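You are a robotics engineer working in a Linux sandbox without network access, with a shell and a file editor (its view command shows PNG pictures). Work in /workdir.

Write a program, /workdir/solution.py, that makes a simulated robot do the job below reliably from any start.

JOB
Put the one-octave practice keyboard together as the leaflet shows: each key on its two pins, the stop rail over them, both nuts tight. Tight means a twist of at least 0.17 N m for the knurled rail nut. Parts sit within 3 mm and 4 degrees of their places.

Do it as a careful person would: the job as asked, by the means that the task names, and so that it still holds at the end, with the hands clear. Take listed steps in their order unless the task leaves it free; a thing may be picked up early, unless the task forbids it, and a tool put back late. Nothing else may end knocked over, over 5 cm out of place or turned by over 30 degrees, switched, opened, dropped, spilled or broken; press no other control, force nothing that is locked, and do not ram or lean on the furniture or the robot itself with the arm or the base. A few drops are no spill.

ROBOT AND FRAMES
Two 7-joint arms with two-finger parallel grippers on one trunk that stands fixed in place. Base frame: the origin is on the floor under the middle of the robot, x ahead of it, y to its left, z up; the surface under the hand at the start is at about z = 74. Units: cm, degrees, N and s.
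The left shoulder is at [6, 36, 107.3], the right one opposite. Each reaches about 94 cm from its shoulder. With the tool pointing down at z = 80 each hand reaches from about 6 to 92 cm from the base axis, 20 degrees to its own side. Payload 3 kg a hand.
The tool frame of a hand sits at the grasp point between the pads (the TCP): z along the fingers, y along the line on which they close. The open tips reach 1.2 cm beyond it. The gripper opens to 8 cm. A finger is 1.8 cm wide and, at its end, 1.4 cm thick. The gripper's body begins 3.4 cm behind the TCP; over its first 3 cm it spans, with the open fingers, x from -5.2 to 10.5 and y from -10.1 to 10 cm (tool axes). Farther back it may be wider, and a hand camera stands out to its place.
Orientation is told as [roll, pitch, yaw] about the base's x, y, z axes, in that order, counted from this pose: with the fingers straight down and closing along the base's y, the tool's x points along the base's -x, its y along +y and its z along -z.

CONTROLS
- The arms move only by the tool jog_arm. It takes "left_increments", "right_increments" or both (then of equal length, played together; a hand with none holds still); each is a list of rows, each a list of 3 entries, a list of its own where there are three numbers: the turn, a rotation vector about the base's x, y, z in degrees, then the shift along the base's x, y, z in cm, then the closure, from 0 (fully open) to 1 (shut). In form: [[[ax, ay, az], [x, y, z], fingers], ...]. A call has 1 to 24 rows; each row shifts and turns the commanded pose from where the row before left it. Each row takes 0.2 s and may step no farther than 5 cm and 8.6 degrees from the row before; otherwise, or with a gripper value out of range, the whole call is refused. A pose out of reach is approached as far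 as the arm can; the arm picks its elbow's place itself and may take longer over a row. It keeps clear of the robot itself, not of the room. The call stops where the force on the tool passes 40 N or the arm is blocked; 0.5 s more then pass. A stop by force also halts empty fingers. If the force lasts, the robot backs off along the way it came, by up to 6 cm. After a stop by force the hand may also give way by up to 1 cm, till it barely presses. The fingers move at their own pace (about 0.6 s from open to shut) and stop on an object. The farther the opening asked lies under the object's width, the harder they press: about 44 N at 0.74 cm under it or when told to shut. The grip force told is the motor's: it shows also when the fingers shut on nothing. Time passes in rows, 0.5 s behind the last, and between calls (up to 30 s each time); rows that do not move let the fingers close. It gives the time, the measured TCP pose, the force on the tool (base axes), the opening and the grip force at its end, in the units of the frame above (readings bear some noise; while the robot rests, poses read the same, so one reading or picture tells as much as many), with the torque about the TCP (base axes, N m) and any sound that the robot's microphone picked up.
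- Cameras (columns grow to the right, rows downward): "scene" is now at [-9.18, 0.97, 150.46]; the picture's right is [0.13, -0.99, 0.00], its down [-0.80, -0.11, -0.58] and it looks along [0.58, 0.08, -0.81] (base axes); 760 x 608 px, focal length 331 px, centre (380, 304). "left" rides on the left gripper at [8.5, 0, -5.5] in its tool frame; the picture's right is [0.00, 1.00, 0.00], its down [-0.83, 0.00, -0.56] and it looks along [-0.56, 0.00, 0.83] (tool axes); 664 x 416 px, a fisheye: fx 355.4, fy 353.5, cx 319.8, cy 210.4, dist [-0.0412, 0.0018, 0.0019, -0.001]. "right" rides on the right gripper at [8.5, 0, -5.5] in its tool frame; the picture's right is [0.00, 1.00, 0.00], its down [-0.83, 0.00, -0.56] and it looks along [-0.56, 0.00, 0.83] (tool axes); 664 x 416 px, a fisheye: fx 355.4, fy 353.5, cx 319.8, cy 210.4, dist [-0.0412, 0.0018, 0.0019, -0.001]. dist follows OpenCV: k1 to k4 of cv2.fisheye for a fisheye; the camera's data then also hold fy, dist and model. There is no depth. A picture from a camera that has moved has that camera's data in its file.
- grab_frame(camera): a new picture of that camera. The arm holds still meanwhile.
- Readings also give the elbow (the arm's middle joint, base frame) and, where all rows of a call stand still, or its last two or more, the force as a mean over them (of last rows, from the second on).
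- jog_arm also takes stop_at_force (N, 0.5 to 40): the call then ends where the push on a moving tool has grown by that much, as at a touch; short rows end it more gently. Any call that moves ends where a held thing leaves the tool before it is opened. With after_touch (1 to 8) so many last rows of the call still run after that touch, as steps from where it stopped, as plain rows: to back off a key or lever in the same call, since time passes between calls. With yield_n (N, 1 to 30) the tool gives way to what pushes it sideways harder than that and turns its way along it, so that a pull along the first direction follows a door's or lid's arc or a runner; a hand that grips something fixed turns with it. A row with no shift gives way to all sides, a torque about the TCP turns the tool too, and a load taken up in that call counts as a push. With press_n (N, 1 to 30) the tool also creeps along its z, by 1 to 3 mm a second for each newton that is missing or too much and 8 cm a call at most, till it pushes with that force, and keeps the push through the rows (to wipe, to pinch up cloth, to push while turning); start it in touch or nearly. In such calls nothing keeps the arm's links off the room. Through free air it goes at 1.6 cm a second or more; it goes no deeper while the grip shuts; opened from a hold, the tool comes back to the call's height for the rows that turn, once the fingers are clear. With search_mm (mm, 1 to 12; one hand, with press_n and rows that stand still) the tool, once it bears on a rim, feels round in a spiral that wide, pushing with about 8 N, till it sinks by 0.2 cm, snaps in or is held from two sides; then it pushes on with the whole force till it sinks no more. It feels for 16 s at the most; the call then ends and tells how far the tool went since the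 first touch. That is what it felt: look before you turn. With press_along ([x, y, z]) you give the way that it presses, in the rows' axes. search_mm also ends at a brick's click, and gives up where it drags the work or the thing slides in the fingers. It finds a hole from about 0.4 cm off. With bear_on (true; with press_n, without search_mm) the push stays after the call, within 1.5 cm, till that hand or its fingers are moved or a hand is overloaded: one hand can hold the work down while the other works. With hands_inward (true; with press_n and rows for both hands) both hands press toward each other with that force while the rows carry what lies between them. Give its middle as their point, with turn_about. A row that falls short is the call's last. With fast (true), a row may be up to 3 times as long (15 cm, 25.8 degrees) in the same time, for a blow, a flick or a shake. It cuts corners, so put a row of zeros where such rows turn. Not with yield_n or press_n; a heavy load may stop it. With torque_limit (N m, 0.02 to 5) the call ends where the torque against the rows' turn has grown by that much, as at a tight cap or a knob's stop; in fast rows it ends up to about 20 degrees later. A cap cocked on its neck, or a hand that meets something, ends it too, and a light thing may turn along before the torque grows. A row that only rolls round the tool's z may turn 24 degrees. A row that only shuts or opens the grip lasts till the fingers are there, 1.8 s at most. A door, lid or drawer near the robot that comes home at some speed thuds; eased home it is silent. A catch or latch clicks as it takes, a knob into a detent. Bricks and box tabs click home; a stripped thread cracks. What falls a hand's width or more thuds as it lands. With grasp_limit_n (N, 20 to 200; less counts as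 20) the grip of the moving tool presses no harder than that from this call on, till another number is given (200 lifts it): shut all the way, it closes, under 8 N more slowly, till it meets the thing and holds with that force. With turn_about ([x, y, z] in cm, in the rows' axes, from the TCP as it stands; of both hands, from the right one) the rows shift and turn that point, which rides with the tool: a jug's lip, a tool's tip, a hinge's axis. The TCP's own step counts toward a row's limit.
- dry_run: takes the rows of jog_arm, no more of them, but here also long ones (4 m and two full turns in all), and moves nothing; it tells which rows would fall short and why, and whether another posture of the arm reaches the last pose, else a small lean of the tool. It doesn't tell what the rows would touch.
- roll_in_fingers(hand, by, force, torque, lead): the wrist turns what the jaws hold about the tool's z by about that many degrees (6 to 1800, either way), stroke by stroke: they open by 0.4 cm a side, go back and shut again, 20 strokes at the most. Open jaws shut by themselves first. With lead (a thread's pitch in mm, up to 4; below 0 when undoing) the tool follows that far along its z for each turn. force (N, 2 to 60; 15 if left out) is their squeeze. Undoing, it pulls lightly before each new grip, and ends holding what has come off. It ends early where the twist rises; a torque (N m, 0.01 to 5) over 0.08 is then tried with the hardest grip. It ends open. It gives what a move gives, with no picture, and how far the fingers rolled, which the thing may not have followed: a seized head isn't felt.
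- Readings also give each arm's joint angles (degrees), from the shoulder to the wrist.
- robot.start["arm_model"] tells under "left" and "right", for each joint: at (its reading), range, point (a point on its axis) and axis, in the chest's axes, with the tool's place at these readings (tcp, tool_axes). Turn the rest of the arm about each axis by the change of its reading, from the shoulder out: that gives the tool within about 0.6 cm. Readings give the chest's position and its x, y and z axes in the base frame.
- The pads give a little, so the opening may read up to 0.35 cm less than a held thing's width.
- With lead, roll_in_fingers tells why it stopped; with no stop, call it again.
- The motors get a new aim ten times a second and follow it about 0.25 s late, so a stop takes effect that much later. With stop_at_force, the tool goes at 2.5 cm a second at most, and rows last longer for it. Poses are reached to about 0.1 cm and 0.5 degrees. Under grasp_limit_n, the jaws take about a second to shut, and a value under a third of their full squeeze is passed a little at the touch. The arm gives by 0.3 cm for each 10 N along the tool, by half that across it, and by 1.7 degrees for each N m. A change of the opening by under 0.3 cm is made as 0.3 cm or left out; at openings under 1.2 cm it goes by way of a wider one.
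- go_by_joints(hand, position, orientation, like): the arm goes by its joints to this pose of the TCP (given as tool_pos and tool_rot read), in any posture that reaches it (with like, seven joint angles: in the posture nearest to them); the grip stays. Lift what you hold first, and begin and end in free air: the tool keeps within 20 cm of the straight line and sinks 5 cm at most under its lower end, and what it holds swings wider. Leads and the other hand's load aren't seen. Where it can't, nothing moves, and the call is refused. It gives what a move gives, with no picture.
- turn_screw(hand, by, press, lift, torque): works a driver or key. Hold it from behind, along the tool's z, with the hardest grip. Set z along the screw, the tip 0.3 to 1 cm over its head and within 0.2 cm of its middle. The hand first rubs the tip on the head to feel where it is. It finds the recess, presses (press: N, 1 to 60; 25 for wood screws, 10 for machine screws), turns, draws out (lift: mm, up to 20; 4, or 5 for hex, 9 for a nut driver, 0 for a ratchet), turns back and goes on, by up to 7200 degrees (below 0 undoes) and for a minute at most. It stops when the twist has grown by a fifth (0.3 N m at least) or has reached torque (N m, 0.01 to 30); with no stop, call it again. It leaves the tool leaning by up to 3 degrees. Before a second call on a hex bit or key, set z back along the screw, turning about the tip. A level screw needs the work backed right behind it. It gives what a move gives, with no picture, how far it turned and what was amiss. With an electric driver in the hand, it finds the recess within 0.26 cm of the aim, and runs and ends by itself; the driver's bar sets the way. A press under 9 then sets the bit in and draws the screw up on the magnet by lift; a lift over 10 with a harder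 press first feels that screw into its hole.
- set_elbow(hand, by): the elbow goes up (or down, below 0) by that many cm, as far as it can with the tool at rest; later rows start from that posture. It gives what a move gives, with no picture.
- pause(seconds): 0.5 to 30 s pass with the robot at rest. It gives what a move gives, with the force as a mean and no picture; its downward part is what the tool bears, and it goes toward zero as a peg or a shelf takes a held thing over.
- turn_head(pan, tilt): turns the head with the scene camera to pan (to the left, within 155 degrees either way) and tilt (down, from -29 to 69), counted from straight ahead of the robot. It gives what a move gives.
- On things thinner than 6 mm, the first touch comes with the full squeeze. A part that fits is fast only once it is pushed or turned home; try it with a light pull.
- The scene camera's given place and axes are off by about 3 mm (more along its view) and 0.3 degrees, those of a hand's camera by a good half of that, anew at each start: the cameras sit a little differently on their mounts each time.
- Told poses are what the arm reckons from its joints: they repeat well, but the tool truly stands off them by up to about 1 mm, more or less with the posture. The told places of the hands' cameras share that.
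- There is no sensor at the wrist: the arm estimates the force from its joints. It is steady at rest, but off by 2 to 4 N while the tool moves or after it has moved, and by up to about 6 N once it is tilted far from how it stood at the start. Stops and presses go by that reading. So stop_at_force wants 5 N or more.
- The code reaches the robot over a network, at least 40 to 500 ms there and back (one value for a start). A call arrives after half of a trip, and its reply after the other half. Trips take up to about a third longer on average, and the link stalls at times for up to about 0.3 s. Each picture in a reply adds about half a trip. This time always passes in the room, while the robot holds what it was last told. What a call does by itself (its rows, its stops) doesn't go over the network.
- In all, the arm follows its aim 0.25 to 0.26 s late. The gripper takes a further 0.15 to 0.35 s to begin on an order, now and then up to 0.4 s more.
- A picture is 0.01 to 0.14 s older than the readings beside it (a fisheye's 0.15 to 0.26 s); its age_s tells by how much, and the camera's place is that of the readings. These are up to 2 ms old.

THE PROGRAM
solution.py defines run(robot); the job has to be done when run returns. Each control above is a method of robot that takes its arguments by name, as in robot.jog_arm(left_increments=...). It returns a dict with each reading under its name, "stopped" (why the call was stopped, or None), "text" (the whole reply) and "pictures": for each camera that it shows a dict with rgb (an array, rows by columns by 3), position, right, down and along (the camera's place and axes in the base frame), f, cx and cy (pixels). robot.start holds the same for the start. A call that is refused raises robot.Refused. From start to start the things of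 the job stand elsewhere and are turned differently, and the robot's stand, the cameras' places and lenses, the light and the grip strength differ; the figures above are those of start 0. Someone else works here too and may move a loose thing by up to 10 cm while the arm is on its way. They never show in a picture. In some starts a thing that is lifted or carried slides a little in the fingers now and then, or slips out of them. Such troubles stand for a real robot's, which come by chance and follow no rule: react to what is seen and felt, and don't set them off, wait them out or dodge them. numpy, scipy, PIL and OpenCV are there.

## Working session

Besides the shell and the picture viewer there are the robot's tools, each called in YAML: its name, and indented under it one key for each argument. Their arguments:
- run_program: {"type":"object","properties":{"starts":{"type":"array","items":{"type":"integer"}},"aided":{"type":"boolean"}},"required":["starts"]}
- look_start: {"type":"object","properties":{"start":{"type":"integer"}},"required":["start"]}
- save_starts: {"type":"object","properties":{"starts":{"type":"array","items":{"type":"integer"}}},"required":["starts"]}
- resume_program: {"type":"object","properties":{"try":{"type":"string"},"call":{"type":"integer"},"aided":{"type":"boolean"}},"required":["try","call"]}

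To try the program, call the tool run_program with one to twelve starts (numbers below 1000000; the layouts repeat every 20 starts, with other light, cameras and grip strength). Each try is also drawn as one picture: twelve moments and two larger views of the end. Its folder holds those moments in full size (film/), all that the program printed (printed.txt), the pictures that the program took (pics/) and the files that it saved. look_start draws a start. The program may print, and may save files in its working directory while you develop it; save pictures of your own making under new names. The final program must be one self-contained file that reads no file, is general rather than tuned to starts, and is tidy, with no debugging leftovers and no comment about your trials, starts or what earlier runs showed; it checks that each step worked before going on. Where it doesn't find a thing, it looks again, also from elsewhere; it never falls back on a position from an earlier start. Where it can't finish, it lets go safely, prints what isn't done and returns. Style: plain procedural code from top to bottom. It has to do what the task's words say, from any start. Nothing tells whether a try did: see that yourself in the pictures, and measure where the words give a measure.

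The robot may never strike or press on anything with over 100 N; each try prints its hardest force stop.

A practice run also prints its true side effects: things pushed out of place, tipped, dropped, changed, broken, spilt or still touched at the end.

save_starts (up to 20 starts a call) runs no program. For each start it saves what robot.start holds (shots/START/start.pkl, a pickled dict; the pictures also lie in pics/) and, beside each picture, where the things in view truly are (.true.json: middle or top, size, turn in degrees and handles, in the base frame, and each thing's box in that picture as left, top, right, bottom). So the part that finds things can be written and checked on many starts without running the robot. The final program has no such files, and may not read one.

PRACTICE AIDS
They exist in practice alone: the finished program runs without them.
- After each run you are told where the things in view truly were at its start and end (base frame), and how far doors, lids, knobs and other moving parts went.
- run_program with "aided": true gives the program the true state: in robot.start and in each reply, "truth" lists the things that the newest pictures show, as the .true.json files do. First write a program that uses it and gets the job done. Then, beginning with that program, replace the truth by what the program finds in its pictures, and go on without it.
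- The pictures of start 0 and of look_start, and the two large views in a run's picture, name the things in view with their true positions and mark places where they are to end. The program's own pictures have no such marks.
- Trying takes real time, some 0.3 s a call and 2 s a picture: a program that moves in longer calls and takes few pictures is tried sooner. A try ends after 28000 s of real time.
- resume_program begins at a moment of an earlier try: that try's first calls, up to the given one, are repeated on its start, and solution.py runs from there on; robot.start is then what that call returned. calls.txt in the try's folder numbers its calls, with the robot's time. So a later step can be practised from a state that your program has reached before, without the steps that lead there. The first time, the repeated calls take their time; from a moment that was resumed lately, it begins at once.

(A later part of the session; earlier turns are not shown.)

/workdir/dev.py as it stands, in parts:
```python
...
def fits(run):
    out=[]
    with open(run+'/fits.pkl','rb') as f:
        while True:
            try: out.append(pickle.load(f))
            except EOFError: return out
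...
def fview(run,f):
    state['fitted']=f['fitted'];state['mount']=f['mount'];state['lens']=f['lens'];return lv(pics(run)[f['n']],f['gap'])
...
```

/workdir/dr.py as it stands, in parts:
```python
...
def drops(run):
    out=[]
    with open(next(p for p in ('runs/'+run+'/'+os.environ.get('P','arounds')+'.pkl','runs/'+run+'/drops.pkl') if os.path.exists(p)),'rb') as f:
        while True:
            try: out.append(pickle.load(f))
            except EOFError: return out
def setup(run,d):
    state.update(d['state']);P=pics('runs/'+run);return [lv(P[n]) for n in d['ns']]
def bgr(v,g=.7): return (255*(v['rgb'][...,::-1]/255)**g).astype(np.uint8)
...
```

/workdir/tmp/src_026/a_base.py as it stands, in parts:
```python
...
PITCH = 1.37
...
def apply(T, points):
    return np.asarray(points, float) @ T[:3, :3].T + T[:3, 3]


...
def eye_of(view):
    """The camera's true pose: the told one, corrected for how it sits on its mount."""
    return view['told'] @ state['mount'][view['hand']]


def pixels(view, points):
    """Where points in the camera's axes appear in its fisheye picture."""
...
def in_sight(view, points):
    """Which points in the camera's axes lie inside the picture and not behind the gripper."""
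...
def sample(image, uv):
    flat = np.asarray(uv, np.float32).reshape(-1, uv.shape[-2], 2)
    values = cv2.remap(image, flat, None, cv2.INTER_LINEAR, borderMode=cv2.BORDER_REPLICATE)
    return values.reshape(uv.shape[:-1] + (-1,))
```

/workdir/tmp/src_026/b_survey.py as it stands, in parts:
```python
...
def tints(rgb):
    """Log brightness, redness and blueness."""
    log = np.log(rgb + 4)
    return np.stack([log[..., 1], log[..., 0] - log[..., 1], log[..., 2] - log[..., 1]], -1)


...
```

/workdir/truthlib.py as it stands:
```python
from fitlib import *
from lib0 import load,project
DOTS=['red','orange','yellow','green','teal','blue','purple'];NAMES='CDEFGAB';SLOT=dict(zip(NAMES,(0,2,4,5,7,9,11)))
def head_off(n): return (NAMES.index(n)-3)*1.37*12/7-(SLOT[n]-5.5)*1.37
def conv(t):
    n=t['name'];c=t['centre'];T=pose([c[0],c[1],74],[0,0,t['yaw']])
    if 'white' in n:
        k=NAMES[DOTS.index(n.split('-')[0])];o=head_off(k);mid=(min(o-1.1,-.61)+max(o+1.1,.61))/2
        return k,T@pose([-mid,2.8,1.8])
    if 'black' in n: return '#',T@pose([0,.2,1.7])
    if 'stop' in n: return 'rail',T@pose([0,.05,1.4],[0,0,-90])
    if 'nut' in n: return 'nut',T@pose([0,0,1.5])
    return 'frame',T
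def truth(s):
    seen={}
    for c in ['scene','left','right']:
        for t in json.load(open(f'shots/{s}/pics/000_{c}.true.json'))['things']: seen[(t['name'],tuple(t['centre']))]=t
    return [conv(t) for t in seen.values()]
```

```bash
cd /workdir && cat src/h_fallen.py src/i_job.py
```

```text
# ---------------------------------------------------------------- finding a part that has fallen

SWEEP_STEP, SWEEP_CELLS = 0.25, 177
SWEEP_LEVELS = np.arange(0, 9.3, 0.3)


def look_around(hand, centre):
    """Pictures of a place from above and from all round."""
    state['opening'][hand] = OPEN
    views = []
    for dx, dy in np.vstack([ring(11, 6), (0, 0)]):
        T = camera_at(hand, (centre[0] + dx, centre[1] + dy, TABLE + 31), 0, min(34, 31 + 1.2 * dx))
        travel(hand, within_reach(hand, T))
        views.append(look(hand))
    return views


def known_parts():
    return seated() + [(part['kind'], part['pose']) for part in state['parts']]


def known_heights(cells):
    """How high the things that are known stand above each cell."""
    heights = np.zeros(len(cells))
    things = [(body(kind), T) for kind, T in known_parts()]
    things += [(body('frame') + [((-9, -14, 0), (9, 14, KEY_BED))], state['frame']),
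               ([((-22, -0.5, 0), (22, 40, 30))], state['leaflet'])]
    for boxes, T in things:
        for box in boxes:
            corners = apply(T, corners_of([box]))
            heights = np.maximum(heights, within(cells, corners[:, :2], -0.1) * (corners[:, 2].max() - TABLE))
    return heights


def colours_by_level(views, cells, known):
    """At each level over each cell: the mean tint, how much the views differ, and how many show it."""
    sums = np.zeros((len(SWEEP_LEVELS), *known.shape, 7), np.float32)
    layers = [np.dstack([cells, np.full(known.shape, TABLE + level)]) for level in SWEEP_LEVELS]
    for view in views:
        camera, picture = inv(eye_of(view)), tints(cv2.GaussianBlur(view['rgb'], (0, 0), 0.8)) * np.float32((1, 3, 3))
        clear = np.all([in_sight(view, apply(camera, layer.reshape(-1, 3))) for layer in layers[::15]], 0)
        clear, hidden = clear.reshape(known.shape), np.zeros(picture.shape[:2], np.float32)
        for i in reversed(range(len(layers))):
            uv = pixels(view, apply(camera, layers[i]))
            tint, seen = sample(picture, uv), sample(cv2.dilate(hidden, np.ones((5, 5))), uv) < 0.5
            sums[i] += seen * clear[..., None] * np.dstack([tint, tint ** 2, np.ones(known.shape)])
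            columns, rows = np.rint(uv[(known > SWEEP_LEVELS[i] + 0.2) & clear]).astype(int).T
            hidden[np.clip(rows, 0, len(hidden) - 1), np.clip(columns, 0, hidden.shape[1] - 1)] = 1
    means = sums[..., :6] / (sums[..., 6:] + 1e-6)
    return means[..., :3], np.sqrt(np.maximum(means[..., 3:] - means[..., :3] ** 2, 0)).sum(3), sums[..., 6]


def surplus(views, cells, known):
    """For each level and cell, how much better the views agree there than on what is known to lie below."""
    tint, discord, count = colours_by_level(views, cells, known)
    above, redness = SWEEP_LEVELS[:, None, None] - known, tint[..., 1]
    redness = redness - np.percentile(redness[0][(known == 0) & (count[0] > 0)], 20)
    discord += (above < 0.35) * (known == 0) * np.clip(redness - 0.15, 0, 0.5)
    share = gaussian_filter(np.float32(count > 2), (0, 1.6, 1.6))
    discord = gaussian_filter(discord * (count > 2), (0, 1.6, 1.6)) / (share + 1e-6)
    explained = np.where((above < 0.35) & (share > 0.4), discord, 9).min(0)
    gain = (explained - discord) / (explained + discord + 0.1)
    on_table = within(cells.reshape(-1, 2), state['table'], 0.5).reshape(known.shape)
    return np.where((explained < 9) & (share > 0.4) & on_table, np.where(above > 0.85, gain, -0.15), 0)


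def likely_bars(views, cells, known, length):
    """The straight bars of this length that gather the most surplus, each as a pose on its upper face."""
    scale, origin = np.array([SWEEP_STEP, SWEEP_STEP, SWEEP_LEVELS[1]]), np.r_[cells[0, 0], TABLE]
    gain, random, bars = surplus(views, cells, known).transpose(1, 2, 0).copy(), np.random.default_rng(0), []
    steps, span = np.arange(-length, length, 0.5), int(length / 0.5)
    while len(bars) < 3 and (gain > 0.1).sum() > 200:
        peaks = np.argwhere((gain > 0.1) & (gain >= maximum_filter(gain, (1, 1, 5))))
        odds = gain[tuple(peaks.T)] ** 2
        first, second = peaks[random.choice(len(peaks), (2, 12000), p=odds / odds.sum())] * scale
        way = (second - first) / (norm(second - first, axis=1)[:, None] + 1e-6)
        points = first[:, None] + steps[:, None] * way[:, None]
        sums = np.cumsum(map_coordinates(gain, (points / scale).transpose(2, 0, 1), order=1, cval=-0.05), axis=1)
        totals = (sums[:, span:] - sums[:, :-span]) * ((np.abs(way[:, 2]) < 0.4) & way.any(1))[:, None]
        i, j = np.unravel_index(totals.argmax(), totals.shape)
        heading, slope = np.degrees([np.arctan2(-way[i, 0], way[i, 1]), np.arcsin(way[i, 2])])
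        bars.append(pose(origin + points[i, j + span // 2], (0, 0, heading)) @ pose(turn=(slope, 0, 0)))
        note('  bar %.2f' % (totals[i, j] / span), bars[-1][:3, 3], way[i])
        used = apply(bars[-1], [(x, y, 0) for x, y in spots((-1.6, 1.6), (-length / 2 - 2, length / 2 + 2))])
        gain[within(cells.reshape(-1, 2), used[:, :2], 0).reshape(known.shape)] = 0
    return bars


def likely_nuts(views, cells, known):
    """The places where a dark spot in a brassy ring shows at a nut's height above what is known."""
    tint, _, count = colours_by_level(views, cells, known)
    support = cv2.dilate(known, np.ones((3, 3)))
    level = np.abs(SWEEP_LEVELS[:, None, None] - support - HEIGHT['nut']).argmin(0)
    tint, count = tint[(level, *np.indices(known.shape))], count[(level, *np.indices(known.shape))]
    around = np.array([np.roll(tint, np.rint(spot / SWEEP_STEP).astype(int), (0, 1)) for spot in ring(0.75, 12)])
    warmth = np.percentile(around[..., 1] - around[..., 2], 20, axis=0) - np.median((tint[..., 1] - tint[..., 2])[count > 2])
    score = np.maximum(warmth + 0.3, 0) * (np.percentile(around[..., 0], 20, axis=0) - tint[..., 0]) * (count > 2)
    others = [(state['frame'] @ pose((x, STUD_Y, 0)), 1.4) for x in (-STUD_X, STUD_X)]
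    others += [(T, 2.3) for kind, T in known_parts() if name_of(kind) == 'nut']
    for T, radius in others:
        score[norm(cells - T[:2, 3], axis=2) < radius] = 0
    peaks = np.argwhere((score >= maximum_filter(score, 9)) & (score > 0.02))
    return [pose((*cells[i, j], TABLE + support[i, j] + HEIGHT['nut']))
            for i, j in sorted(peaks, key=lambda peak: -score[tuple(peak)])[:8]]


def patches(kind):
    """Groups of points on a key, each with whether bare wood shows there. The first group always is."""
    def grid(*ranges):
        return np.array(list(itertools.product(*ranges)))

    flanks, front, back = (-0.61, 0.61), (-7.5, -6, -5, -4), (-2, 1.5, 3, 4.5, 5.5)
    top = grid((0,), front, (0,))
    if kind == 'black':
        top = np.vstack([top + (0, 0, 1.1), grid((-0.52, 0.52), front, (0.55,))])
    return [(np.vstack([grid(flanks, back, (-0.9,)), grid((0,), back, (0, -1.8))]), True), (top, False),
            (grid(flanks, front, (-0.9,)), True), (grid((0,), front, (-1.8,)), True),
            (grid(flanks, (6.8, 8.1, 9.4), (-0.9,)), False)]


def likeness(fallen, T, views):
    """How well the colours in the views agree with a part that lies so, from 0 to 1."""
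    if fallen.kind in ('nut', 'rail'):
        return 1
    shares = []
    for points, wood in patches(fallen.kind):
        outward = np.where(np.abs(points[:, :1]) > 0.5, (1, 0, 0), (0, 0, 1)) * np.sign(points + (0, 0, 0.9))
        warmth, weight = [], []
        for view in views:
            camera = inv(eye_of(view)) @ T @ rolled(fallen)
            to_eye = inv(camera)[:3, 3] - points
            facing = ramp((to_eye * outward).sum(1) / norm(to_eye, axis=1), 0.25, 0.7)
            tint = tints(sample(view['rgb'], pixels(view, apply(camera, points))))
            warmth = np.r_[warmth, tint[:, 1] - tint[:, 2]]
            weight = np.r_[weight, facing * in_sight(view, apply(camera, points))]
        if not shares:
            limit = np.percentile(np.r_[warmth[weight > 0], 0], 75) - 0.25
        shares.append((weight @ ((warmth > limit) == wood) + 2) / (weight.sum() + 2))
    return np.prod(shares) ** 0.7


def by_score(lie):
    return lie[0]


def try_lie(kind, views, middle, spread, reach, floor):
    """Fits a part with its middle about there; gives the score, the kind, the pose and the middle's pose."""
    low, high = corners_of(body(kind))[:, 1].min(), corners_of(body(kind))[:, 1].max()
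    inner = pose((0, -(low + high) / 2, 0))
    T, quality = fit(kind, views, middle, spread, reach, inner)
    axis = apply(T, np.linspace((0, low, -HEIGHT[kind] / 2), (0, high, -HEIGHT[kind] / 2), 20))
    possible = T[2, 2] > 0.6 and np.mean(axis[:, 2] > floor(axis) - 0.3) > 0.85
    return quality * likeness(kind, T, views) * possible * (1 - 0.02 * abs(kind.quarters)), kind, T, T @ inv(inner)


def lie_along(bar, name, views, floor):
    """Tries a key or the rail along the bar, every way round, and works the best tries up."""
    free, random = np.array((0.6, 1, 0.5, 2, 10, 3)), np.random.default_rng(0)
    lies = [max((try_lie(Fallen(name, quarters), views, bar @ pose((0, shift, 0), (0, 0, way)), free, 14, floor)
                 for shift in (0, 2, -2, 4, -4)), key=by_score) for way in (0, 180) for quarters in (0, 1, -1, 2)]
    for count in (8, 8, 5, 5, 3, 3, 3, 2, 2, 2):
        lies = [max(lie, try_lie(lie[1], views, lie[3] @ nudge(random.normal(0, (0.3, 0.7, 0.25, 1, 15, 1.5))),
                                 free, 10, floor), key=by_score) for lie in sorted(lies, key=by_score)[-count:]]
    note('   along', [(k, round(float(q), 2)) for q, k, _, _ in lies])
    return max(lies, key=by_score)


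def best_lie(views, centre, names):
    """Of all the ways that one of these parts can lie about the centre, the one that suits the views best."""
    cells = centre + (np.indices((SWEEP_CELLS, SWEEP_CELLS)).transpose(1, 2, 0) - SWEEP_CELLS // 2) * SWEEP_STEP
    known, lies = known_heights(cells.reshape(-1, 2)).reshape(cells.shape[:2]), []

    def floor(points):
        return TABLE + map_coordinates(known, (points[:, :2] - cells[0, 0]).T / SWEEP_STEP, order=0, cval=99)

    for name in sorted(set(names) - {'nut'}):
        bars = likely_bars(views, cells, known, np.ptp(corners_of(body(name))[:, 1]))
        for turn, bar in itertools.product((0, 6, -6), bars):
            lies.append(lie_along(bar @ pose(turn=(0, 0, turn)), name, views, floor))
            if lies[-1][0] > 0.6:
                break
    for T, quarters in itertools.product(likely_nuts(views, cells, known) if 'nut' in names else [], (0, 2)):
        unsure = 0.005 if T[2, 3] < TABLE + 2 else 0.1
        lies.append(try_lie(Fallen('nut', quarters), views, T, (0.3, 0.3, unsure, 20 * unsure, 20 * unsure, 0.1), 7, floor))
    note('  lies', [(k, round(float(q), 2)) for q, k, _, _ in sorted(lies, key=by_score)[::-1][:4]])
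    score, kind, T, _ = max(lies, key=by_score, default=(0, None, None, None))
    if score < 0.5:
        return None
    note('  lie', kind, T[:3, 3], round(yaw_of(T)), T[2, :3])
    if kind.quarters == 0 and np.abs(apply(T, corners_of(body(kind)[:1]))[::2, 2] - TABLE).max() < 0.6:
        return {'kind': kind.kind, 'pose': lying(kind.kind, *T[:2, 3], yaw_of(T))}
    return {'kind': kind, 'pose': T}


def middle_of(part):
    return apply(part['pose'], corners_of(body(part['kind'])[:1]))[:, :2].mean(0)


def missing(wanted):
    found = collections.Counter(name_of(part['kind']) for part in state['parts'])
    return list(collections.Counter(wanted) - found)


def find_fallen(wanted, before):
    """Looks again at whatever has changed since a mishap, and round the places where parts were last seen."""
    def changed(part, others):
        return not any(other['kind'] == part['kind'] and not other.get('doubt')
                       and norm(middle_of(other) - middle_of(part)) < 0.8 for other in others)

    lost = [part for part in before if part.get('doubt') or changed(part, state['parts'])]
    if not missing(wanted) and not any(part.get('doubt') or isinstance(part['kind'], Fallen) for part in lost):
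        return
    new = [part for part in state['parts'] if changed(part, before)]
    state['parts'] = [part for part in state['parts'] if not changed(part, before)]
    places = [(part, (0, 0)) for part in new]
    places += [(part, offset) for offset in ((0, 0), (11, 0), (-11, 0), (0, 15), (0, -15)) for part in lost]
    for part, offset in places:
        if name_of(part['kind']) in missing(wanted):
            centre = middle_of(part) + offset
            hand = 'left' if centre[1] > 0 else 'right'
            get_ready(hand)
            views = look_around(hand, centre)
            while missing(wanted) and (lie := best_lie(views, centre, missing(wanted))):
                state['parts'].append(lie)
            if any(offset) and not set(missing(wanted)) - {part['kind'] for part in new}:
                break
    for part in new:
        if part['kind'] in missing(wanted):
            state['parts'].append(part)


# ---------------------------------------------------------------- turning a fallen part over

MEETING = (50, 0, 98)


def hand_over(giver, load):
    """Lets the other hand take the part by its top, and gives that hand and its load."""
    taker, fallen = 'left' if giver == 'right' else 'right', load['kind']
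    kind, spin = fallen.kind, load['grip']['spin']
    lean = pose(MEETING, (-45 * SIDE[giver] * abs(fallen.quarters), 0, 0)) @ inv(pose(MEETING))
    grip = dict(along=load['grip']['along'] - 15, spin=spin, roll=0, pitch=0, depth=min(1.3, HEIGHT[kind] - 0.35), opening=4)
    if kind == 'nut':
        grip.update(along=0, spin=90 - spin, depth=0.95)
    level = pose(MEETING, (0, 0, -spin)) @ inv(load['held'])
    travel(giver, level, load)
    move(giver, lean @ level)
    T = tool(giver) @ load['held'] @ rolled(fallen)
    waiting = hand_pose(np.add(MEETING, (0, 30 * SIDE[taker], 4)))
    state['opening'][taker] = grip['opening']
    travel(taker, waiting)
    move(taker, backed(T @ grip_pose(grip), 16), backed(T @ grip_pose(grip), 4), step=2)
    seen, quality = fit(kind, [look(taker)], T, (0.2, 0.2, 0.2, 1, 1, 1), 10)
    note('  handed q%.2f' % quality, difference(T, seen))
    T = seen if quality > 0.5 else T
    taken = move(taker, backed(T @ grip_pose(grip), 2.5), T @ grip_pose(grip), step=0.45, touch=10)
    if taken:
        set_fingers(taker, 0)
        taken = abs(gap(taker) - WIDTH[kind]) < 0.3
    if taken:
        load = dict(kind=kind, grip=grip, held=inv(grip_pose(grip)), handed=True,
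                    taken_from=lying(kind, *load['taken_from'][:2, 3], yaw_of(load['taken_from'])))
        state['hand'], state['load'] = taker, load
    keeper, other = (taker, giver) if taken else (giver, taker)
    set_fingers(other, 4)
    move(other, backed(tool(other), 4), backed(tool(other), 16), hand_pose(np.add(MEETING, (0, 30 * SIDE[other], 4))), step=2)
    park(other)
    move(keeper, hand_pose(tool(keeper)[:3, 3]))
    if not taken:
        raise Trouble(f'the {kind} was not handed over')
    return taker, load


def lay_aside(hand, load):
    """Puts the load down on a free place that the hand can reach."""
    points = obstacles()
    for rest in resting_places(load['kind'], points):
        if grip_penalty(hand, dict(load['grip'], roll=0), rest, points) < 3:
            load['taken_from'] = rest
            return put_down(hand, load, rest)
    raise Trouble('there is no free place on the table')


# ---------------------------------------------------------------- the job

STEPS = [('C', 0), ('D', 2), ('E', 4), ('black', 1), ('black', 3), ('F', 5), ('G', 7), ('A', 9), ('B', 11),
         ('black', 6), ('black', 8), ('black', 10), ('rail', 0), ('nut', -1), ('nut', 1)]


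def take_stock():
    """Finds all that is still to be fitted, however it lies."""
    wanted, before = [kind for kind, _ in STEPS[len(state['fitted']):]], state['parts'] + state['lost']
    state['lost'] = before
    survey(wanted)
    find_fallen(wanted, before)
    state['lost'] = [dict(part, doubt=True) for part in before if name_of(part['kind']) in missing(wanted)]
    state['surveyed'] = True


def fetch(kind, where):
    """Picks a part up with a grip that can bring it to its seat; gives the hand and its load."""
    for _ in range(8):
        if not state['surveyed']:
            take_stock()
        plan = make_plan(kind, where)
        hand, part = plan['hand'], plan['part']
        note(part['kind'], where, hand, {k: round(float(v), 2) for k, v in plan['grip'].items() if v}, plan.get('rest') is not None, plan.get('shift'), state['reply']['time'])
        get_ready(hand)
        state['target'] = part
        look_closely(hand, part, plan['grip'])
        if 'shift' in plan:
            drag(hand, part, plan['grip'], plan['shift'])
            continue
        grip = best_grip(hand, part['kind'], part['pose'], obstacles(part), plan['allowed'])[1]
        if not grip:
            continue
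        note('  grip', {k: round(float(v), 2) for k, v in grip.items() if v})
        load = pick(hand, part, grip)
        if plan['rest'] is not None:
            put_down(hand, load, plan['rest'])
        elif isinstance(part['kind'], Fallen):
            lay_aside(*hand_over(hand, load))
        else:
            return hand, load
        if isinstance(part['kind'], Fallen):
            state['parts'][-1]['doubt'], state['surveyed'] = True, False
    raise Trouble(f'no way to take the {kind}')


def take_up_again(kind):
    """Tells whether an earlier attempt has left the part in its place. Round a nut the fingers are set anew."""
    hand, seat, grip = state['placing']
    take_turn(hand)
    error = find_in_place(hand, kind, seat, grip)
    if kind != 'nut' or error is None:
        return is_home(error)
    at = raised(state['frame'] @ seat @ grip_pose(grip), error[0, 2])
    state['opening'][hand] = grip['opening']
    travel(hand, raised(at, 3))
    return move(hand, at, step=0.4, touch=8)


def install(kind, where):
    """One step of the leaflet."""
    if not (state['placing'] and take_up_again(kind)):
        state['placing'] = None
        hand, load = fetch(kind, where)
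        seat = seat_for(hand, kind, where, load['grip'])
        state['placing'] = hand, seat, load['grip']
        (lower_rail if kind == 'rail' else lower_onto_pins)(hand, load, seat)
        if kind != 'nut':
            let_go(hand, load)
    hand, seat, grip = state['placing']
    if kind == 'nut':
        tighten(hand, seat)
    if not is_home(find_in_place(hand, kind, seat, grip)):
        raise Trouble(f'the {kind} is not seated')
    state['fitted'].append((kind, seat))
    state['placing'] = None


def clear_hand():
    """Lays what the working hand holds back on the table, or notes where it was lost, and draws the hand away."""
    hand, load = state['hand'], state['load']
    if load and gap(hand) > 0.5:
        move(hand, raised(tool(hand), 3), step=1)
        travel(hand, raised(load['taken_from'] @ inv(load['held']), 8), load)
        move(hand, raised(tool(hand), -8.2), step=0.4, touch=6)
        let_go(hand, load)
        state['parts'].append({'kind': load['kind'], 'pose': load['taken_from']})
        state['placing'] = None
    elif load:
        state['lost'].append({'kind': load['kind'], 'pose': tool(hand) @ load['held'], 'doubt': True})
    state['load'] = None
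    if tool(hand)[2, 3] < TRAVEL_HEIGHT:
        move(hand, backed(tool(hand), 5), step=2)


def assemble():
    """Takes the steps in order; after a mishap it looks the table over anew and tries again."""
    failures = 0
    while len(state['fitted']) < len(STEPS) and failures < 10:
        try:
            if failures:
                clear_hand()
            install(*STEPS[len(state['fitted'])])
            failures = 0
        except (Trouble, state['robot'].Refused) as trouble:
            print('Trying again:', trouble)
            note('TROUBLE', trouble, state['reply']['time'])
            state['target']['doubt'] = failures > 0
            failures, state['surveyed'] = failures + 1, False


def run(robot):
    state.clear()
    state.update(robot=robot, reply=robot.start, hand='left', load=None, placing=None, target={},
                 fitted=[], parts=[], lost=[], blocked=[], surveyed=False, calibrated=set(),
                 opening={hand: OPEN for hand in SIDE}, mount={hand: np.eye(4) for hand in SIDE})
    state['lens'] = {hand: inv(tool(hand)) @ camera_pose(robot.start['pictures'][hand]) for hand in SIDE}
    assemble()
    try:
        clear_hand()
        for hand in SIDE:
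            park(hand)
    except (Trouble, robot.Refused) as trouble:
        print('The hands are not clear:', trouble)
    for kind, where in STEPS[len(state['fitted']):]:
        print('Not done:', kind, where)
```

```bash
cd /workdir && cat tmp/dbg.py tmp/s1.py tmp/stress.py ed.py s2.sh mv.py st.py t15.py dr.py mkres.py; ls runs; df -h . | tail -1
```

```text
np.set_printoptions(precision=2,suppress=True,linewidth=200)
import os as _os
_log=open('log.txt','w')
def note(*a): print(*a,file=_log,flush=True)
_look=look
_n=[0]
def look(hand):
    v=_look(hand);_n[0]+=1;note('  [pic %d]'%_n[0]);return v
import pickle as _pk,io as _io,types as _ty,sys as _sy
_m=_ty.ModuleType('fallenmod');_m.Fallen=Fallen;_sy.modules['fallenmod']=_m;Fallen.__module__='fallenmod'
_fits=open('fits.pkl','wb')
def look(hand):
    v=_look(hand);_n[0]+=1;v['n']=_n[0];note('  [pic %d]'%_n[0]);return v
_fit=fit
def fit(kind,views,base,spread,reach,inner=np.eye(4),covers=()):
    T,q=_fit(kind,views,base,spread,reach,inner,covers)
    for view in (views if len(views)<3 else []): _pk.dump(dict(n=view['n'],kind=kind,T=T,q=q,covers=list(covers)+view['load'],gap=view['gap'],mount=dict(state['mount']),lens=state['lens'],base=base,spread=spread,reach=reach,inner=inner,fitted=list(state['fitted']),frame=state.get('frame')),_fits);_fits.flush()
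    return T,q

_states=open('states.pkl','wb')
_install=install
def install(kind,where):
    _pk.dump({k:v for k,v in state.items() if k not in ('robot','reply')}|{'time':state['reply']['time']},_states);_states.flush()
    _install(kind,where)

_take_stock=take_stock
def take_stock():
    _take_stock();note('STOCK',[(p['kind'],middle_of(p).round()) for p in state['parts']],state['reply']['time'])
    _pk.dump({k:v for k,v in state.items() if k not in ('robot','reply')}|{'time':state['reply']['time']},_states);_states.flush()
_arounds=open('arounds.pkl','wb')
_best_lie=best_lie
def best_lie(views,centre,names):
    _pk.dump(dict(names=names,centre=centre,ns=[v['n'] for v in views],state={k:v for k,v in state.items() if k not in ('robot','reply')}),_arounds);_arounds.flush()
    return _best_lie(views,centre,names)

SEED=1;MAX_DROPS=7;P_DROP={'key':0.3,'rail':0.7,'nut':0.6}

_call=call
_S={'load':None,'rng':None,'drops':0}
def call(control,**a):
    if _S['rng'] is None: _S['rng']=np.random.default_rng(int(abs(state['reply']['left_tool_pos'][0]*100+state['reply']['right_tool_pos'][1]*1e4))+SEED)
    load=state.get('load');key=state['hand']+'_increments'
    if control=='jog_arm' and load and key in a and 'stop_at_force' not in a and state['opening'][state['hand']]==0:
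        if _S['load'] is not load:
            p=P_DROP.get(name_of(load['kind']),P_DROP['key'])*(0.3 if isinstance(load['kind'],Fallen) or load.get('handed') else 1)
            _S['load']=load;_S['left']=int(_S['rng'].integers(4,32)) if _S['rng'].random()<p and _S['drops']<MAX_DROPS else 9999
        rows=a[key]
        if _S['left']<len(rows):
            k=_S['left'];_S['left']=9999;_S['drops']+=1;o=1-(gap(state['hand'])+1.2)/OPEN
            rows=rows[:k]+[[r[0],r[1],o] for r in rows[k:k+2]]
            _call('jog_arm',**{key:rows[-24:]})
            _call('jog_arm',**{key:[[[0,0,0],[0,0,0],o]]*3})
            r=_call('jog_arm',**{key:[[[0,0,0],[0,0,0],1]]*5})
            note('DROP',load['kind'],(tool(state['hand'])@load['held'])[:3,3],'gap',gap(state['hand']))
            r['stopped']='test drop';return r
        _S['left']-=len(rows)
    return _call(control,**a)
_truth={}
_look2=look
def look(hand):
    r=state['robot'].grab_frame(camera=hand);v=make_view(r['pictures'][hand],hand,gap(hand));_n[0]+=1;v['n']=_n[0];note('  [pic %d]'%_n[0])
    _truth['t']=r.get('truth');return v
_bl=best_lie
def best_lie(views,centre,names):
    t=_truth.get('t') or []
    for e in (t if isinstance(t,list) else sum((x for x in t.values() if isinstance(x,list)),[])):
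        if isinstance(e,dict) and e.get('tilt',0) and abs(e['tilt'])>5: note('  TRUE',{k:v for k,v in e.items() if k not in('box','size','handles')})
    return _bl(views,centre,names)
def edit(p,*pairs):
    p='/workdir/src/'+p;s=open(p).read()
    for a,b in pairs:
        assert s.count(a)==1,(p,a,s.count(a))
        s=s.replace(a,b)
    open(p,'w').write(s)
# s2.sh run from-pattern lines
W=${W:-150} bash sl.sh $1 "held q|along \[|frame q|frame wide| gap|survey|roll None|nut q|^  at |^  in |  grip|STOP|TRUE|JOINTS|mount|_|allow|chest|${X:-lies}" | sed -e 's/stopped in row/row/; s/; the commanded.*//; s/depth: /d/; s/opening: /o/; s/along: /a/; s/spin: /s/; s/False None//; s/\.0,/,/g; s/STOCK.*\(.\{60\}\)$/STOCK ..\1/' | awk "/$2/{f=1} f" | head -$3
from dev import *
# mv.py scale run:n ...: pictures with the best fits drawn
sc=float(sys.argv[1]);ims=[];C={}
for a in sys.argv[2:]:
    run,n=a.split(':');run='runs/'+run;n=int(n)
    if run not in C:C[run]=fits(run)
    fs=[f for f in C[run] if f['n']==n and f['kind']!='frame'];best={}
    for f in fs:
        if f['kind'] not in best or f['q']>best[f['kind']]['q']:best[f['kind']]=f
    v=fview(run,fs[0]) if fs else lv(pics(run)[n])
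    im=overlay(v,[(f['kind'],f['T'],f['covers']) for f in best.values()],sc);cv2.putText(im,a[-12:],(5,20),0,.6,(0,255,255),2);ims.append(im)
c=1 if sc>1.4 else 2 if sc>.8 else 3
while len(ims)%c: ims.append(0*ims[0])
cv2.imwrite('tmp/m.png',np.vstack([np.hstack(ims[i:i+c]) for i in range(0,len(ims),c)]))
from dev import *
def states(run):
    S=[]
    with open('runs/'+run+'/states.pkl','rb') as f:
        while True:
            try:S.append(pickle.load(f))
            except EOFError:return S
def use(run,t):
    s=min(states(run),key=lambda s:abs(s['time']-t));state.update(s);return s
def g(grip): return {k:round(float(v),2) for k,v in grip.items() if v}
from dr import *
import dev
# t15.py run indices: rerun best_lie on recorded searches
run=sys.argv[1];D=drops(run);sel=[int(a) for a in sys.argv[2:]] or range(len(D))
dev.note=lambda *a: print(*a) if 'lie' in a[0] or (len(sel)<2) else 0
for j in sel:
    d=D[j];V=setup(run,d);t=time.time();print('#',j,d['ns'][-1],d['names'],d['centre'].round())
    p=best_lie(V,d['centre'],d['names']);print('  %.0fs'%(time.time()-t))
from dev import *
def drops(run):
    out=[]
    with open(next(p for p in ('runs/'+run+'/'+os.environ.get('P','arounds')+'.pkl','runs/'+run+'/drops.pkl') if os.path.exists(p)),'rb') as f:
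        while True:
            try: out.append(pickle.load(f))
            except EOFError: return out
def setup(run,d):
    state.update(d['state']);P=pics('runs/'+run);return [lv(P[n]) for n in d['ns']]
def bgr(v,g=.7): return (255*(v['rgb'][...,::-1]/255)**g).astype(np.uint8)
if __name__=='__main__':
    ims=[]
    for d in drops(sys.argv[1]):
        V=setup(sys.argv[1],d)
        ims.append(np.hstack([cv2.resize(bgr(V[i])[20:400,130:530],None,fx=1.1,fy=1.1) for i in (6,1,4)]))
    cv2.imwrite('tmp/m.png',np.vstack(ims[:int(sys.argv[2]) if len(sys.argv)>2 else 9]))
from dev import *
import base64,subprocess
# mkres.py run time [test.py]: builds a solution that resumes with the state saved at that time
run='runs/'+sys.argv[1];t=float(sys.argv[2]);S=[]
if os.path.exists(run+'/states.pkl'):
    with open(run+'/states.pkl','rb') as f:
        while True:
            try:S.append(pickle.load(f))
            except EOFError:break
    st=min(S,key=lambda s:abs(s['time']-t));t=st['time']
else:
    f=[f for f in fits(run) if len(f['fitted'])==12][0]
    st=dict(fitted=f['fitted'],mount=f['mount'],lens=f['lens'],parts=[],load=None,calibrated={'left','right'},hand='right',opening={h:8. for h in SIDE})
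st={'blocked':[],'lost':[],'surveyed':True,'target':{}}|st
calls=[l.split() for l in open(run+'/calls.txt') if l[0].isdigit()]
print('call',min(calls,key=lambda c:abs(float(c[1])-t)))
open('tmp/resume.py','w').write("""
import base64 as _b
def run(robot):
    state.clear();state.update(_pk.loads(_b.b64decode(%r)));state.update(robot=robot,reply=robot.start)
    call('pause',seconds=.5)
    test()
def test():
    assemble();clear_hand()
    for hand in SIDE: park(hand)
"""%base64.b64encode(pickle.dumps(st)))
subprocess.run(['python','mk.py','tmp/dbg.py','tmp/resume.py']+sys.argv[3:])
002_start0
003_start0
004_start0
004_start12
005_start0
006_start0
006_start1
006_start2
006_start3
006_start4
006_start5
006_start6
006_start7
006_start8
006_start9
007_start0
008_start0
009_start12
010_start12
011_start12
012_start12
013_start12
014_start2
015_start12
016_start12
017_start12
018_start12
019_start12
020_start12
021_start0
021_start1
021_start2
021_start3
022_start24
022_start25
022_start26
022_start27
022_start28
022_start29
022_start30
022_start31
022_start32
022_start33
022_start34
022_start39
023_start25
024_start29
025_start29
026_start35
026_start36
026_start37
026_start38
026_start42
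026_start43
026_start44
026_start45
026_start47
026_start50
026_start51
026_start59
027_start36
028_start0
028_start1
028_start2
028_start3
028_start5
028_start6
028_start7
028_start8
/dev/vda        252G  5.3G   76G   7% /
```

```bash
cd /workdir && cat dev.py sl.sh; python - <<'E'
from dr import *
for run in ('028_start2','028_start3','028_start1','028_start5'):
    D=drops(run);print(run,[(j,d['ns'][-1],d['names'],tuple(d['centre'].round().astype(int).tolist())) for j,d in enumerate(D) if 'rail' in d['names']][:6])
E
```

```text
import sys,glob,json,pickle,time,os
sys.path.insert(0,'/workdir')
import numpy as np,cv2
def build(extra=()):
    fs=sorted(glob.glob('/workdir/src/[a-y]_*.py'))+list(extra)
    return ''.join(open(f).read() for f in fs)
exec(compile(build(),'built','exec'))
import types as _ty
_m=_ty.ModuleType('fallenmod');_m.Fallen=Fallen;sys.modules['fallenmod']=_m;Fallen.__module__='fallenmod'
from lib0 import load
from truthlib import truth
np.set_printoptions(precision=2,suppress=True,linewidth=170)
_d=pickle.load(open('/workdir/shots/0/start.pkl','rb'))
def _tool(r,h):
    T=np.eye(4);T[:3,:3]=Rotation.from_euler('xyz',r[h+'_tool_rot'],degrees=True).as_matrix();T[:3,3]=r[h+'_tool_pos'];return T@DOWN
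state['mount']={h:np.eye(4) for h in SIDE}
state['lens']={h:inv(_tool(_d,h))@camera_pose(_d['pictures'][h]) for h in SIDE}
def lv(f,gap=8):
    f=f[:-4] if f.endswith('.png') else f
    v=make_view(load(f),f.split('_')[-1],gap);v['name']=f;return v
def survey_views(d): return [lv(f) for f in sorted(glob.glob(d+'/pics/0*_*t.png')) if '000_' not in f][:8]
def note(*a): pass
ORDER=[('C',0),('D',2),('E',4),('black',1),('black',3),('F',5),('G',7),('A',9),('B',11),('black',6),('black',8),('black',10),('rail',0),('nut',-1),('nut',1)]
state['fitted']=[];state['blocked']=[]
def fits(run):
    out=[]
    with open(run+'/fits.pkl','rb') as f:
        while True:
            try: out.append(pickle.load(f))
            except EOFError: return out
def pics(run): return [None]+[f for f in sorted(glob.glob(run+'/pics/*_*t.png'),key=lambda f:int(os.path.basename(f).split('_')[0])) if '/000_' not in f]
def fview(run,f):
    state['fitted']=f['fitted'];state['mount']=f['mount'];state['lens']=f['lens'];return lv(pics(run)[f['n']],f['gap'])
def overlay(v,items,sc=2,gamma=.7):
    im=cv2.resize((255*(v['rgb'][...,::-1]/255)**gamma).astype(np.uint8),None,fx=sc,fy=sc,interpolation=cv2.INTER_CUBIC)
    for kind,Tw,covers in items:
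        T=inv(eye_of(v))@Tw;e=seen_edges(v,outline(kind),T,kind,covers)
        if len(e)==0: continue
        f,n,c=find_edges(v,e,T,2);uv=pixels(v,apply(T,e[:,:3]));m=((uv-f)*n).sum(1)
        for p,mm,cc in zip(uv,m,c):
            cv2.circle(im,tuple(np.rint(((p+.5)*sc-.5)*16).astype(int)),20,(0,255,0) if cc>2 and abs(mm)<1.3 else (0,0,255) if cc>2 else (255,128,0),-1,cv2.LINE_AA,4)
    return im
# short log: sl.sh run [grep -v pattern]
awk '/\[pic/{p=$2;next} {print p,$0}' runs/$1/log.txt | grep -v -E "   found|    lean|  bar |   line|ELBOW|${2:-zzzz}" | sed -e "s/Fallen(kind=/F(/g; s/quarters=//g; s/array//g; s/  */ /g; s/'//g" | cut -c1-${W:-230}
028_start2 [(4, 243, ['rail'], (53, -8)), (5, 250, ['rail'], (64, -8)), (6, 257, ['rail'], (42, -8)), (7, 283, ['rail'], (56, 1)), (8, 290, ['rail'], (67, 1)), (9, 297, ['rail'], (45, 1))]
028_start3 [(14, 356, ['rail'], (52, -6)), (15, 363, ['rail'], (63, -6)), (16, 370, ['rail'], (41, -6)), (17, 377, ['rail'], (52, 9)), (18, 384, ['rail'], (52, -21)), (19, 409, ['rail'], (52, -6))]
028_start1 [(2, 240, ['rail'], (70, 29))]
028_start5 []
```

```bash
cd /workdir && python t15.py 028_start2 4; python t15.py 028_start3 14; python - <<'E'
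from dr import *
ims=[]
for run,j in (('028_start2',4),('028_start3',14)):
    d=drops(run)[j];V=setup(run,d)
    ims.append(np.hstack([bgr(V[i])[:, 80:580] for i in (6,1,4)]))
cv2.imwrite('tmp/m.png',np.vstack(ims))
E
```

```text
# 4 243 ['rail'] [53. -8.]
  bar 0.14 [62.61  7.69 76.36] [-0.98  0.05  0.18]
  bar 0.13 [ 67.9  -13.4   79.69] [ 0.    0.99 -0.11]
  bar 0.13 [52.68  5.96 79.18] [0.96 0.   0.29]
   along [(Fallen(kind='rail', quarters=0), 0.29), (Fallen(kind='rail', quarters=0), 0.29)]
   along [(Fallen(kind='rail', quarters=-1), 0.37), (Fallen(kind='rail', quarters=1), 0.44)]
   along [(Fallen(kind='rail', quarters=-1), 0.29), (Fallen(kind='rail', quarters=1), 0.29)]
   along [(Fallen(kind='rail', quarters=1), 0.3), (Fallen(kind='rail', quarters=2), 0.31)]
   along [(Fallen(kind='rail', quarters=1), 0.38), (Fallen(kind='rail', quarters=-1), 0.42)]
   along [(Fallen(kind='rail', quarters=1), 0.28), (Fallen(kind='rail', quarters=-1), 0.28)]
   along [(Fallen(kind='rail', quarters=0), 0.25), (Fallen(kind='rail', quarters=2), 0.26)]
   along [(Fallen(kind='rail', quarters=1), 0.35), (Fallen(kind='rail', quarters=-1), 0.42)]
   along [(Fallen(kind='rail', quarters=2), 0.3), (Fallen(kind='rail', quarters=1), 0.39)]
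  lies [(Fallen(kind='rail', quarters=1), 0.44), (Fallen(kind='rail', quarters=-1), 0.42), (Fallen(kind='rail', quarters=-1), 0.42), (Fallen(kind='rail', quarters=1), 0.39)]
  105s
# 14 356 ['rail'] [52. -6.]
  bar 0.22 [45.53  6.95 79.17] [-0.82 -0.45 -0.36]
  bar 0.16 [ 57.31 -19.13  76.43] [-1.    0.   -0.03]
  bar 0.12 [37.57 -3.33 74.9 ] [ 0.02 -1.    0.  ]
   along [(Fallen(kind='rail', quarters=2), 0.0), (Fallen(kind='rail', quarters=1), 0.13)]
   along [(Fallen(kind='rail', quarters=1), 0.36), (Fallen(kind='rail', quarters=1), 0.37)]
   along [(Fallen(kind='rail', quarters=1), 0.39), (Fallen(kind='rail', quarters=0), 0.4)]
   along [(Fallen(kind='rail', quarters=-1), 0.0), (Fallen(kind='rail', quarters=2), 0.0)]
   along [(Fallen(kind='rail', quarters=1), 0.29), (Fallen(kind='rail', quarters=-1), 0.32)]
   along [(Fallen(kind='rail', quarters=1), 0.42), (Fallen(kind='rail', quarters=-1), 0.43)]
   along [(Fallen(kind='rail', quarters=2), 0.07), (Fallen(kind='rail', quarters=1), 0.11)]
   along [(Fallen(kind='rail', quarters=-1), 0.36), (Fallen(kind='rail', quarters=1), 0.41)]
   along [(Fallen(kind='rail', quarters=0), 0.28), (Fallen(kind='rail', quarters=0), 0.3)]
  lies [(Fallen(kind='rail', quarters=-1), 0.43), (Fallen(kind='rail', quarters=1), 0.41), (Fallen(kind='rail', quarters=0), 0.4), (Fallen(kind='rail', quarters=1), 0.37)]
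  105s
```

View /workdir/tmp/m.png

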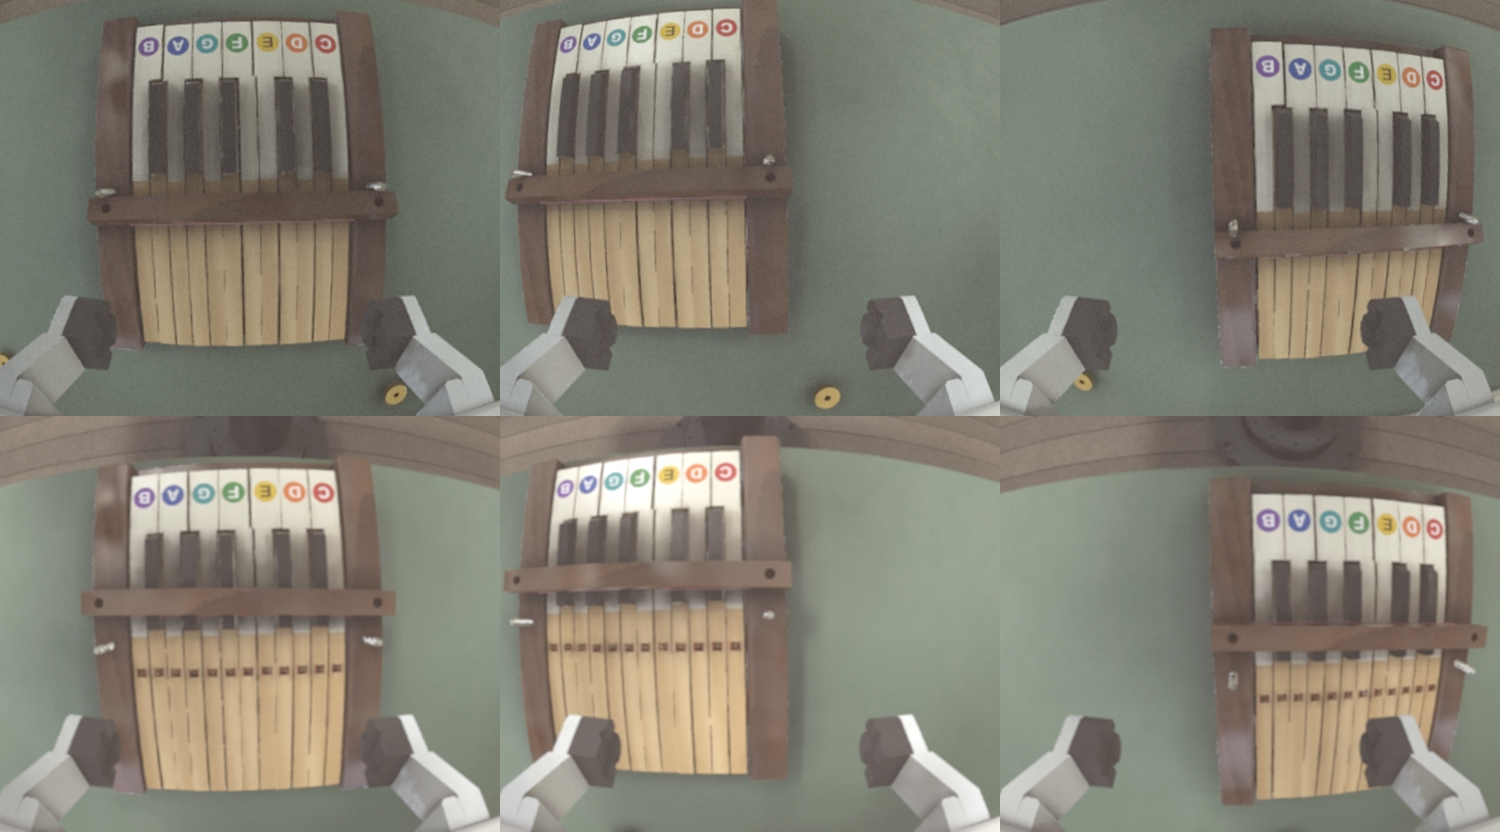

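```bash
cd /workdir && cat > t19.py <<'E'
from dev import *
def bare(view):
    t=tints(view['rgb'][::4,::4]).reshape(-1,3)
    t=t[t[:,0]>np.log(35)]
    return np.median(t[t[:,1]<np.percentile(t[:,1],15)],axis=0)
for run in sorted(glob.glob('runs/026_*'))+sorted(glob.glob('runs/028_*')):
    F=[f for f in fits(run) if f['kind']=='rail' and f['reach']==10 and tuple(f['spread'])==(0.15, 0.2, 0.3, 1.0, 0.3, 0.6)]
    for f in F[:2]:
        v=fview(run,f);b=bare(v);out=[]
        for nm,T,pts in (('rail',f['T'],[(0,y,0) for y in np.arange(-7,7.1,.5)]),('lever',f['frame'],[(x,6,5.1) for x in np.arange(-7,7.1,.5)]),('cheek',f['frame'],[(x,y,5.2) for x in (-10,10) for y in range(-12,13)]),('black',f['frame'],[((k-5.5)*PITCH,y,6.2) for k in (1,3,6,8,10) for y in range(-6,0)])):
            P=apply(inv(eye_of(v))@T,pts);s=in_sight(v,P)
            if s.sum()<2: out.append(nm+' -');continue
            t=tints(sample(v['rgb'],pixels(v,P[s])))-b;out.append('%s %s'%(nm,np.median(t,0)))
        print(run[-7:],f['n'],'q%.2f'%f['q'],b[1:],*out)
E
python t19.py
```

```text
start35 113 q0.89 [-0.05 -0.23] rail [-0.38  0.34  0.  ] lever [ 0.39  0.3  -0.23] cheek [-0.34  0.31  0.03] black [-0.41  0.18  0.12]
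start37 110 q0.87 [-0.07 -0.19] rail [-0.41  0.34  0.  ] lever [ 0.34  0.29 -0.22] cheek [-0.34  0.29  0.06] black [-0.47  0.19  0.11]
start38 182 q0.84 [-0.26 -0.03] rail [-0.44  0.36 -0.04] lever [ 0.43  0.28 -0.21] cheek [-0.31  0.29  0.02] black [-0.5   0.17  0.11]
start42 113 q0.76 [-0.13 -0.14] rail [-0.41  0.37 -0.06] lever [ 0.48  0.27 -0.22] cheek [-0.33  0.3   0.02] black [-0.5   0.18  0.09]
start43 110 q0.82 [-0.07 -0.19] rail [-0.38  0.34 -0.02] lever [ 0.42  0.27 -0.21] cheek [-0.26  0.29  0.03] black [-0.43  0.18  0.11]
start44 110 q0.89 [-0.1  -0.22] rail [-0.45  0.38 -0.01] lever [ 0.4   0.3  -0.22] cheek [-0.35  0.32  0.04] black [-0.48  0.2   0.12]
start45 166 q0.70 [-0.1  -0.17] rail [-0.41  0.38 -0.03] lever [ 0.37  0.31 -0.23] cheek [-0.26  0.31  0.04] black [-0.41  0.19  0.11]
start47 120 q0.85 [-0.08 -0.2 ] rail [-0.4   0.34 -0.  ] lever [ 0.38  0.28 -0.21] cheek [-0.35  0.29  0.05] black [-0.43  0.17  0.11]
start50 120 q0.89 [-0.05 -0.18] rail [-0.43  0.35 -0.03] lever [ 0.4   0.28 -0.21] cheek [-0.21  0.28  0.05] black [-0.45  0.18  0.1 ]
start51 113 q0.79 [ 0.   -0.25] rail [-0.37  0.31  0.01] lever [ 0.35  0.27 -0.21] cheek [-0.31  0.27  0.04] black [-0.43  0.16  0.09]
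start59 119 q0.89 [-0.04 -0.19] rail [-0.45  0.34 -0.02] lever [ 0.36  0.26 -0.23] cheek [-0.33  0.28  0.01] black [-0.52  0.16  0.13]
_start1 244 q0.35 [-0.07 -0.16] rail [ 0.36  0.27 -0.21] lever [ 0.45  0.27 -0.21] cheek [-0.24  0.27  0.04] black [-0.47  0.17  0.13]
_start1 245 q0.56 [-0.06 -0.15] rail [ 0.4   0.27 -0.22] lever [ 0.45  0.26 -0.21] cheek [-0.3   0.28  0.01] black [-0.5   0.17  0.1 ]
_start2 211 q0.36 [-0.06 -0.18] rail [-0.1   0.3  -0.15] lever [ 0.42  0.27 -0.21] cheek [-0.24  0.27  0.04] black [-0.43  0.18  0.1 ]
_start2 212 q0.58 [-0.06 -0.18] rail [-0.06  0.3  -0.15] lever [ 0.42  0.27 -0.2 ] cheek [-0.21  0.25  0.05] black [-0.33  0.17  0.1 ]
_start3 329 q0.43 [-0.03 -0.19] rail [ 0.24  0.3  -0.19] lever [ 0.44  0.28 -0.22] cheek [-0.26  0.29  0.04] black [-0.4   0.22  0.1 ]
_start3 330 q0.53 [-0.04 -0.18] rail [ 0.24  0.31 -0.2 ] lever [ 0.44  0.28 -0.21] cheek [-0.34  0.34 -0.01] black [-0.14  0.2   0.09]
_start6 194 q0.81 [-0.08 -0.12] rail [ 0.3   0.27 -0.19] lever [ 0.4   0.26 -0.2 ] cheek [-0.26  0.26  0.03] black [-0.43  0.17  0.09]
_start6 195 q0.68 [-0.08 -0.12] rail [ 0.33  0.27 -0.19] lever [ 0.41  0.26 -0.19] cheek [-0.28  0.27  0.02] black [-0.43  0.17  0.08]
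_start7 121 q0.82 [-0.11 -0.13] rail [-0.43  0.36 -0.04] lever [ 0.39  0.28 -0.2 ] cheek [-0.34  0.31  0.01] black [-0.46  0.19  0.09]
_start8 392 q0.74 [-0.08 -0.14] rail [-0.44  0.34 -0.02] lever [ 0.38  0.26 -0.2 ] cheek [-0.38  0.29  0.02] black [-0.48  0.17  0.08]
```

```bash
cd /workdir && python - <<'E'
from dr import *
for run in sorted(os.listdir('runs')):
    try: D=drops(run)
    except StopIteration: continue
    L=[(j,d['ns'][-1]) for j,d in enumerate(D) if 'rail' in d.get('names',[d.get('name')]) or d.get('kind')=='rail']
    if L: print(run,L[:8],list(D[0].keys()))
E
grep -h "lie Fallen(kind='rail'" runs/0*/log.txt | cut -c1-120 | sort | uniq -c | sort -rn | head -20; grep -c "DROP rail" runs/028*/log.txt
```

```text
024_start29 [(2, 30)] ['kind', 'at', 'ns', 'state']
025_start29 [(0, 25), (1, 25), (2, 32)] ['names', 'centre', 'ns', 'state']
028_start1 [(2, 240)] ['names', 'centre', 'ns', 'state']
028_start2 [(4, 243), (5, 250), (6, 257), (7, 283), (8, 290), (9, 297), (10, 304), (11, 311)] ['names', 'centre', 'ns', 'state']
028_start3 [(14, 356), (15, 363), (16, 370), (17, 377), (18, 384), (19, 409), (20, 416), (21, 423)] ['names', 'centre', 'ns', 'state']
028_start6 [(4, 211)] ['names', 'centre', 'ns', 'state']
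      1   lie Fallen(kind='rail', quarters=1) [ 55.05 -11.41  80.07] 9 [-0.74  0.07  0.67]
      1   lie Fallen(kind='rail', quarters=0) [76.41 28.71 75.23] -19 [-0.02 -0.    1.  ]
      1   lie Fallen(kind='rail', quarters=0) [69.68 29.12 75.3 ] -6 [0.14 0.   0.99]
      1   lie Fallen(kind='rail', quarters=0) [48.01 23.57 75.34] 99 [-0.02  0.    1.  ]
      1   lie Fallen(kind='rail', quarters=0) [44.53  2.03 80.28] 87 [0.1  0.07 0.99]
      1   lie Fallen(kind='rail', quarters=0) [ 56.42 -13.99  80.49] 1 [0.14 0.04 0.99]
      1   lie Fallen(kind='rail', quarters=-1) [55.66  0.98 81.14] -180 [-0.61  0.06  0.79]
      1   lie Fallen(kind='rail', quarters=-1) [55.13 -7.88 80.65] -178 [ 0.78 -0.    0.62]
runs/028_start0/log.txt:0
runs/028_start1/log.txt:2
runs/028_start2/log.txt:1
runs/028_start3/log.txt:1
runs/028_start5/log.txt:0
runs/028_start6/log.txt:2
runs/028_start7/log.txt:0
runs/028_start8/log.txt:0
```

```bash
cd /workdir && python mv.py 1 028_start6:194 028_start1:245 028_start7:121 026_start45:166
```

```text
(no output)
```

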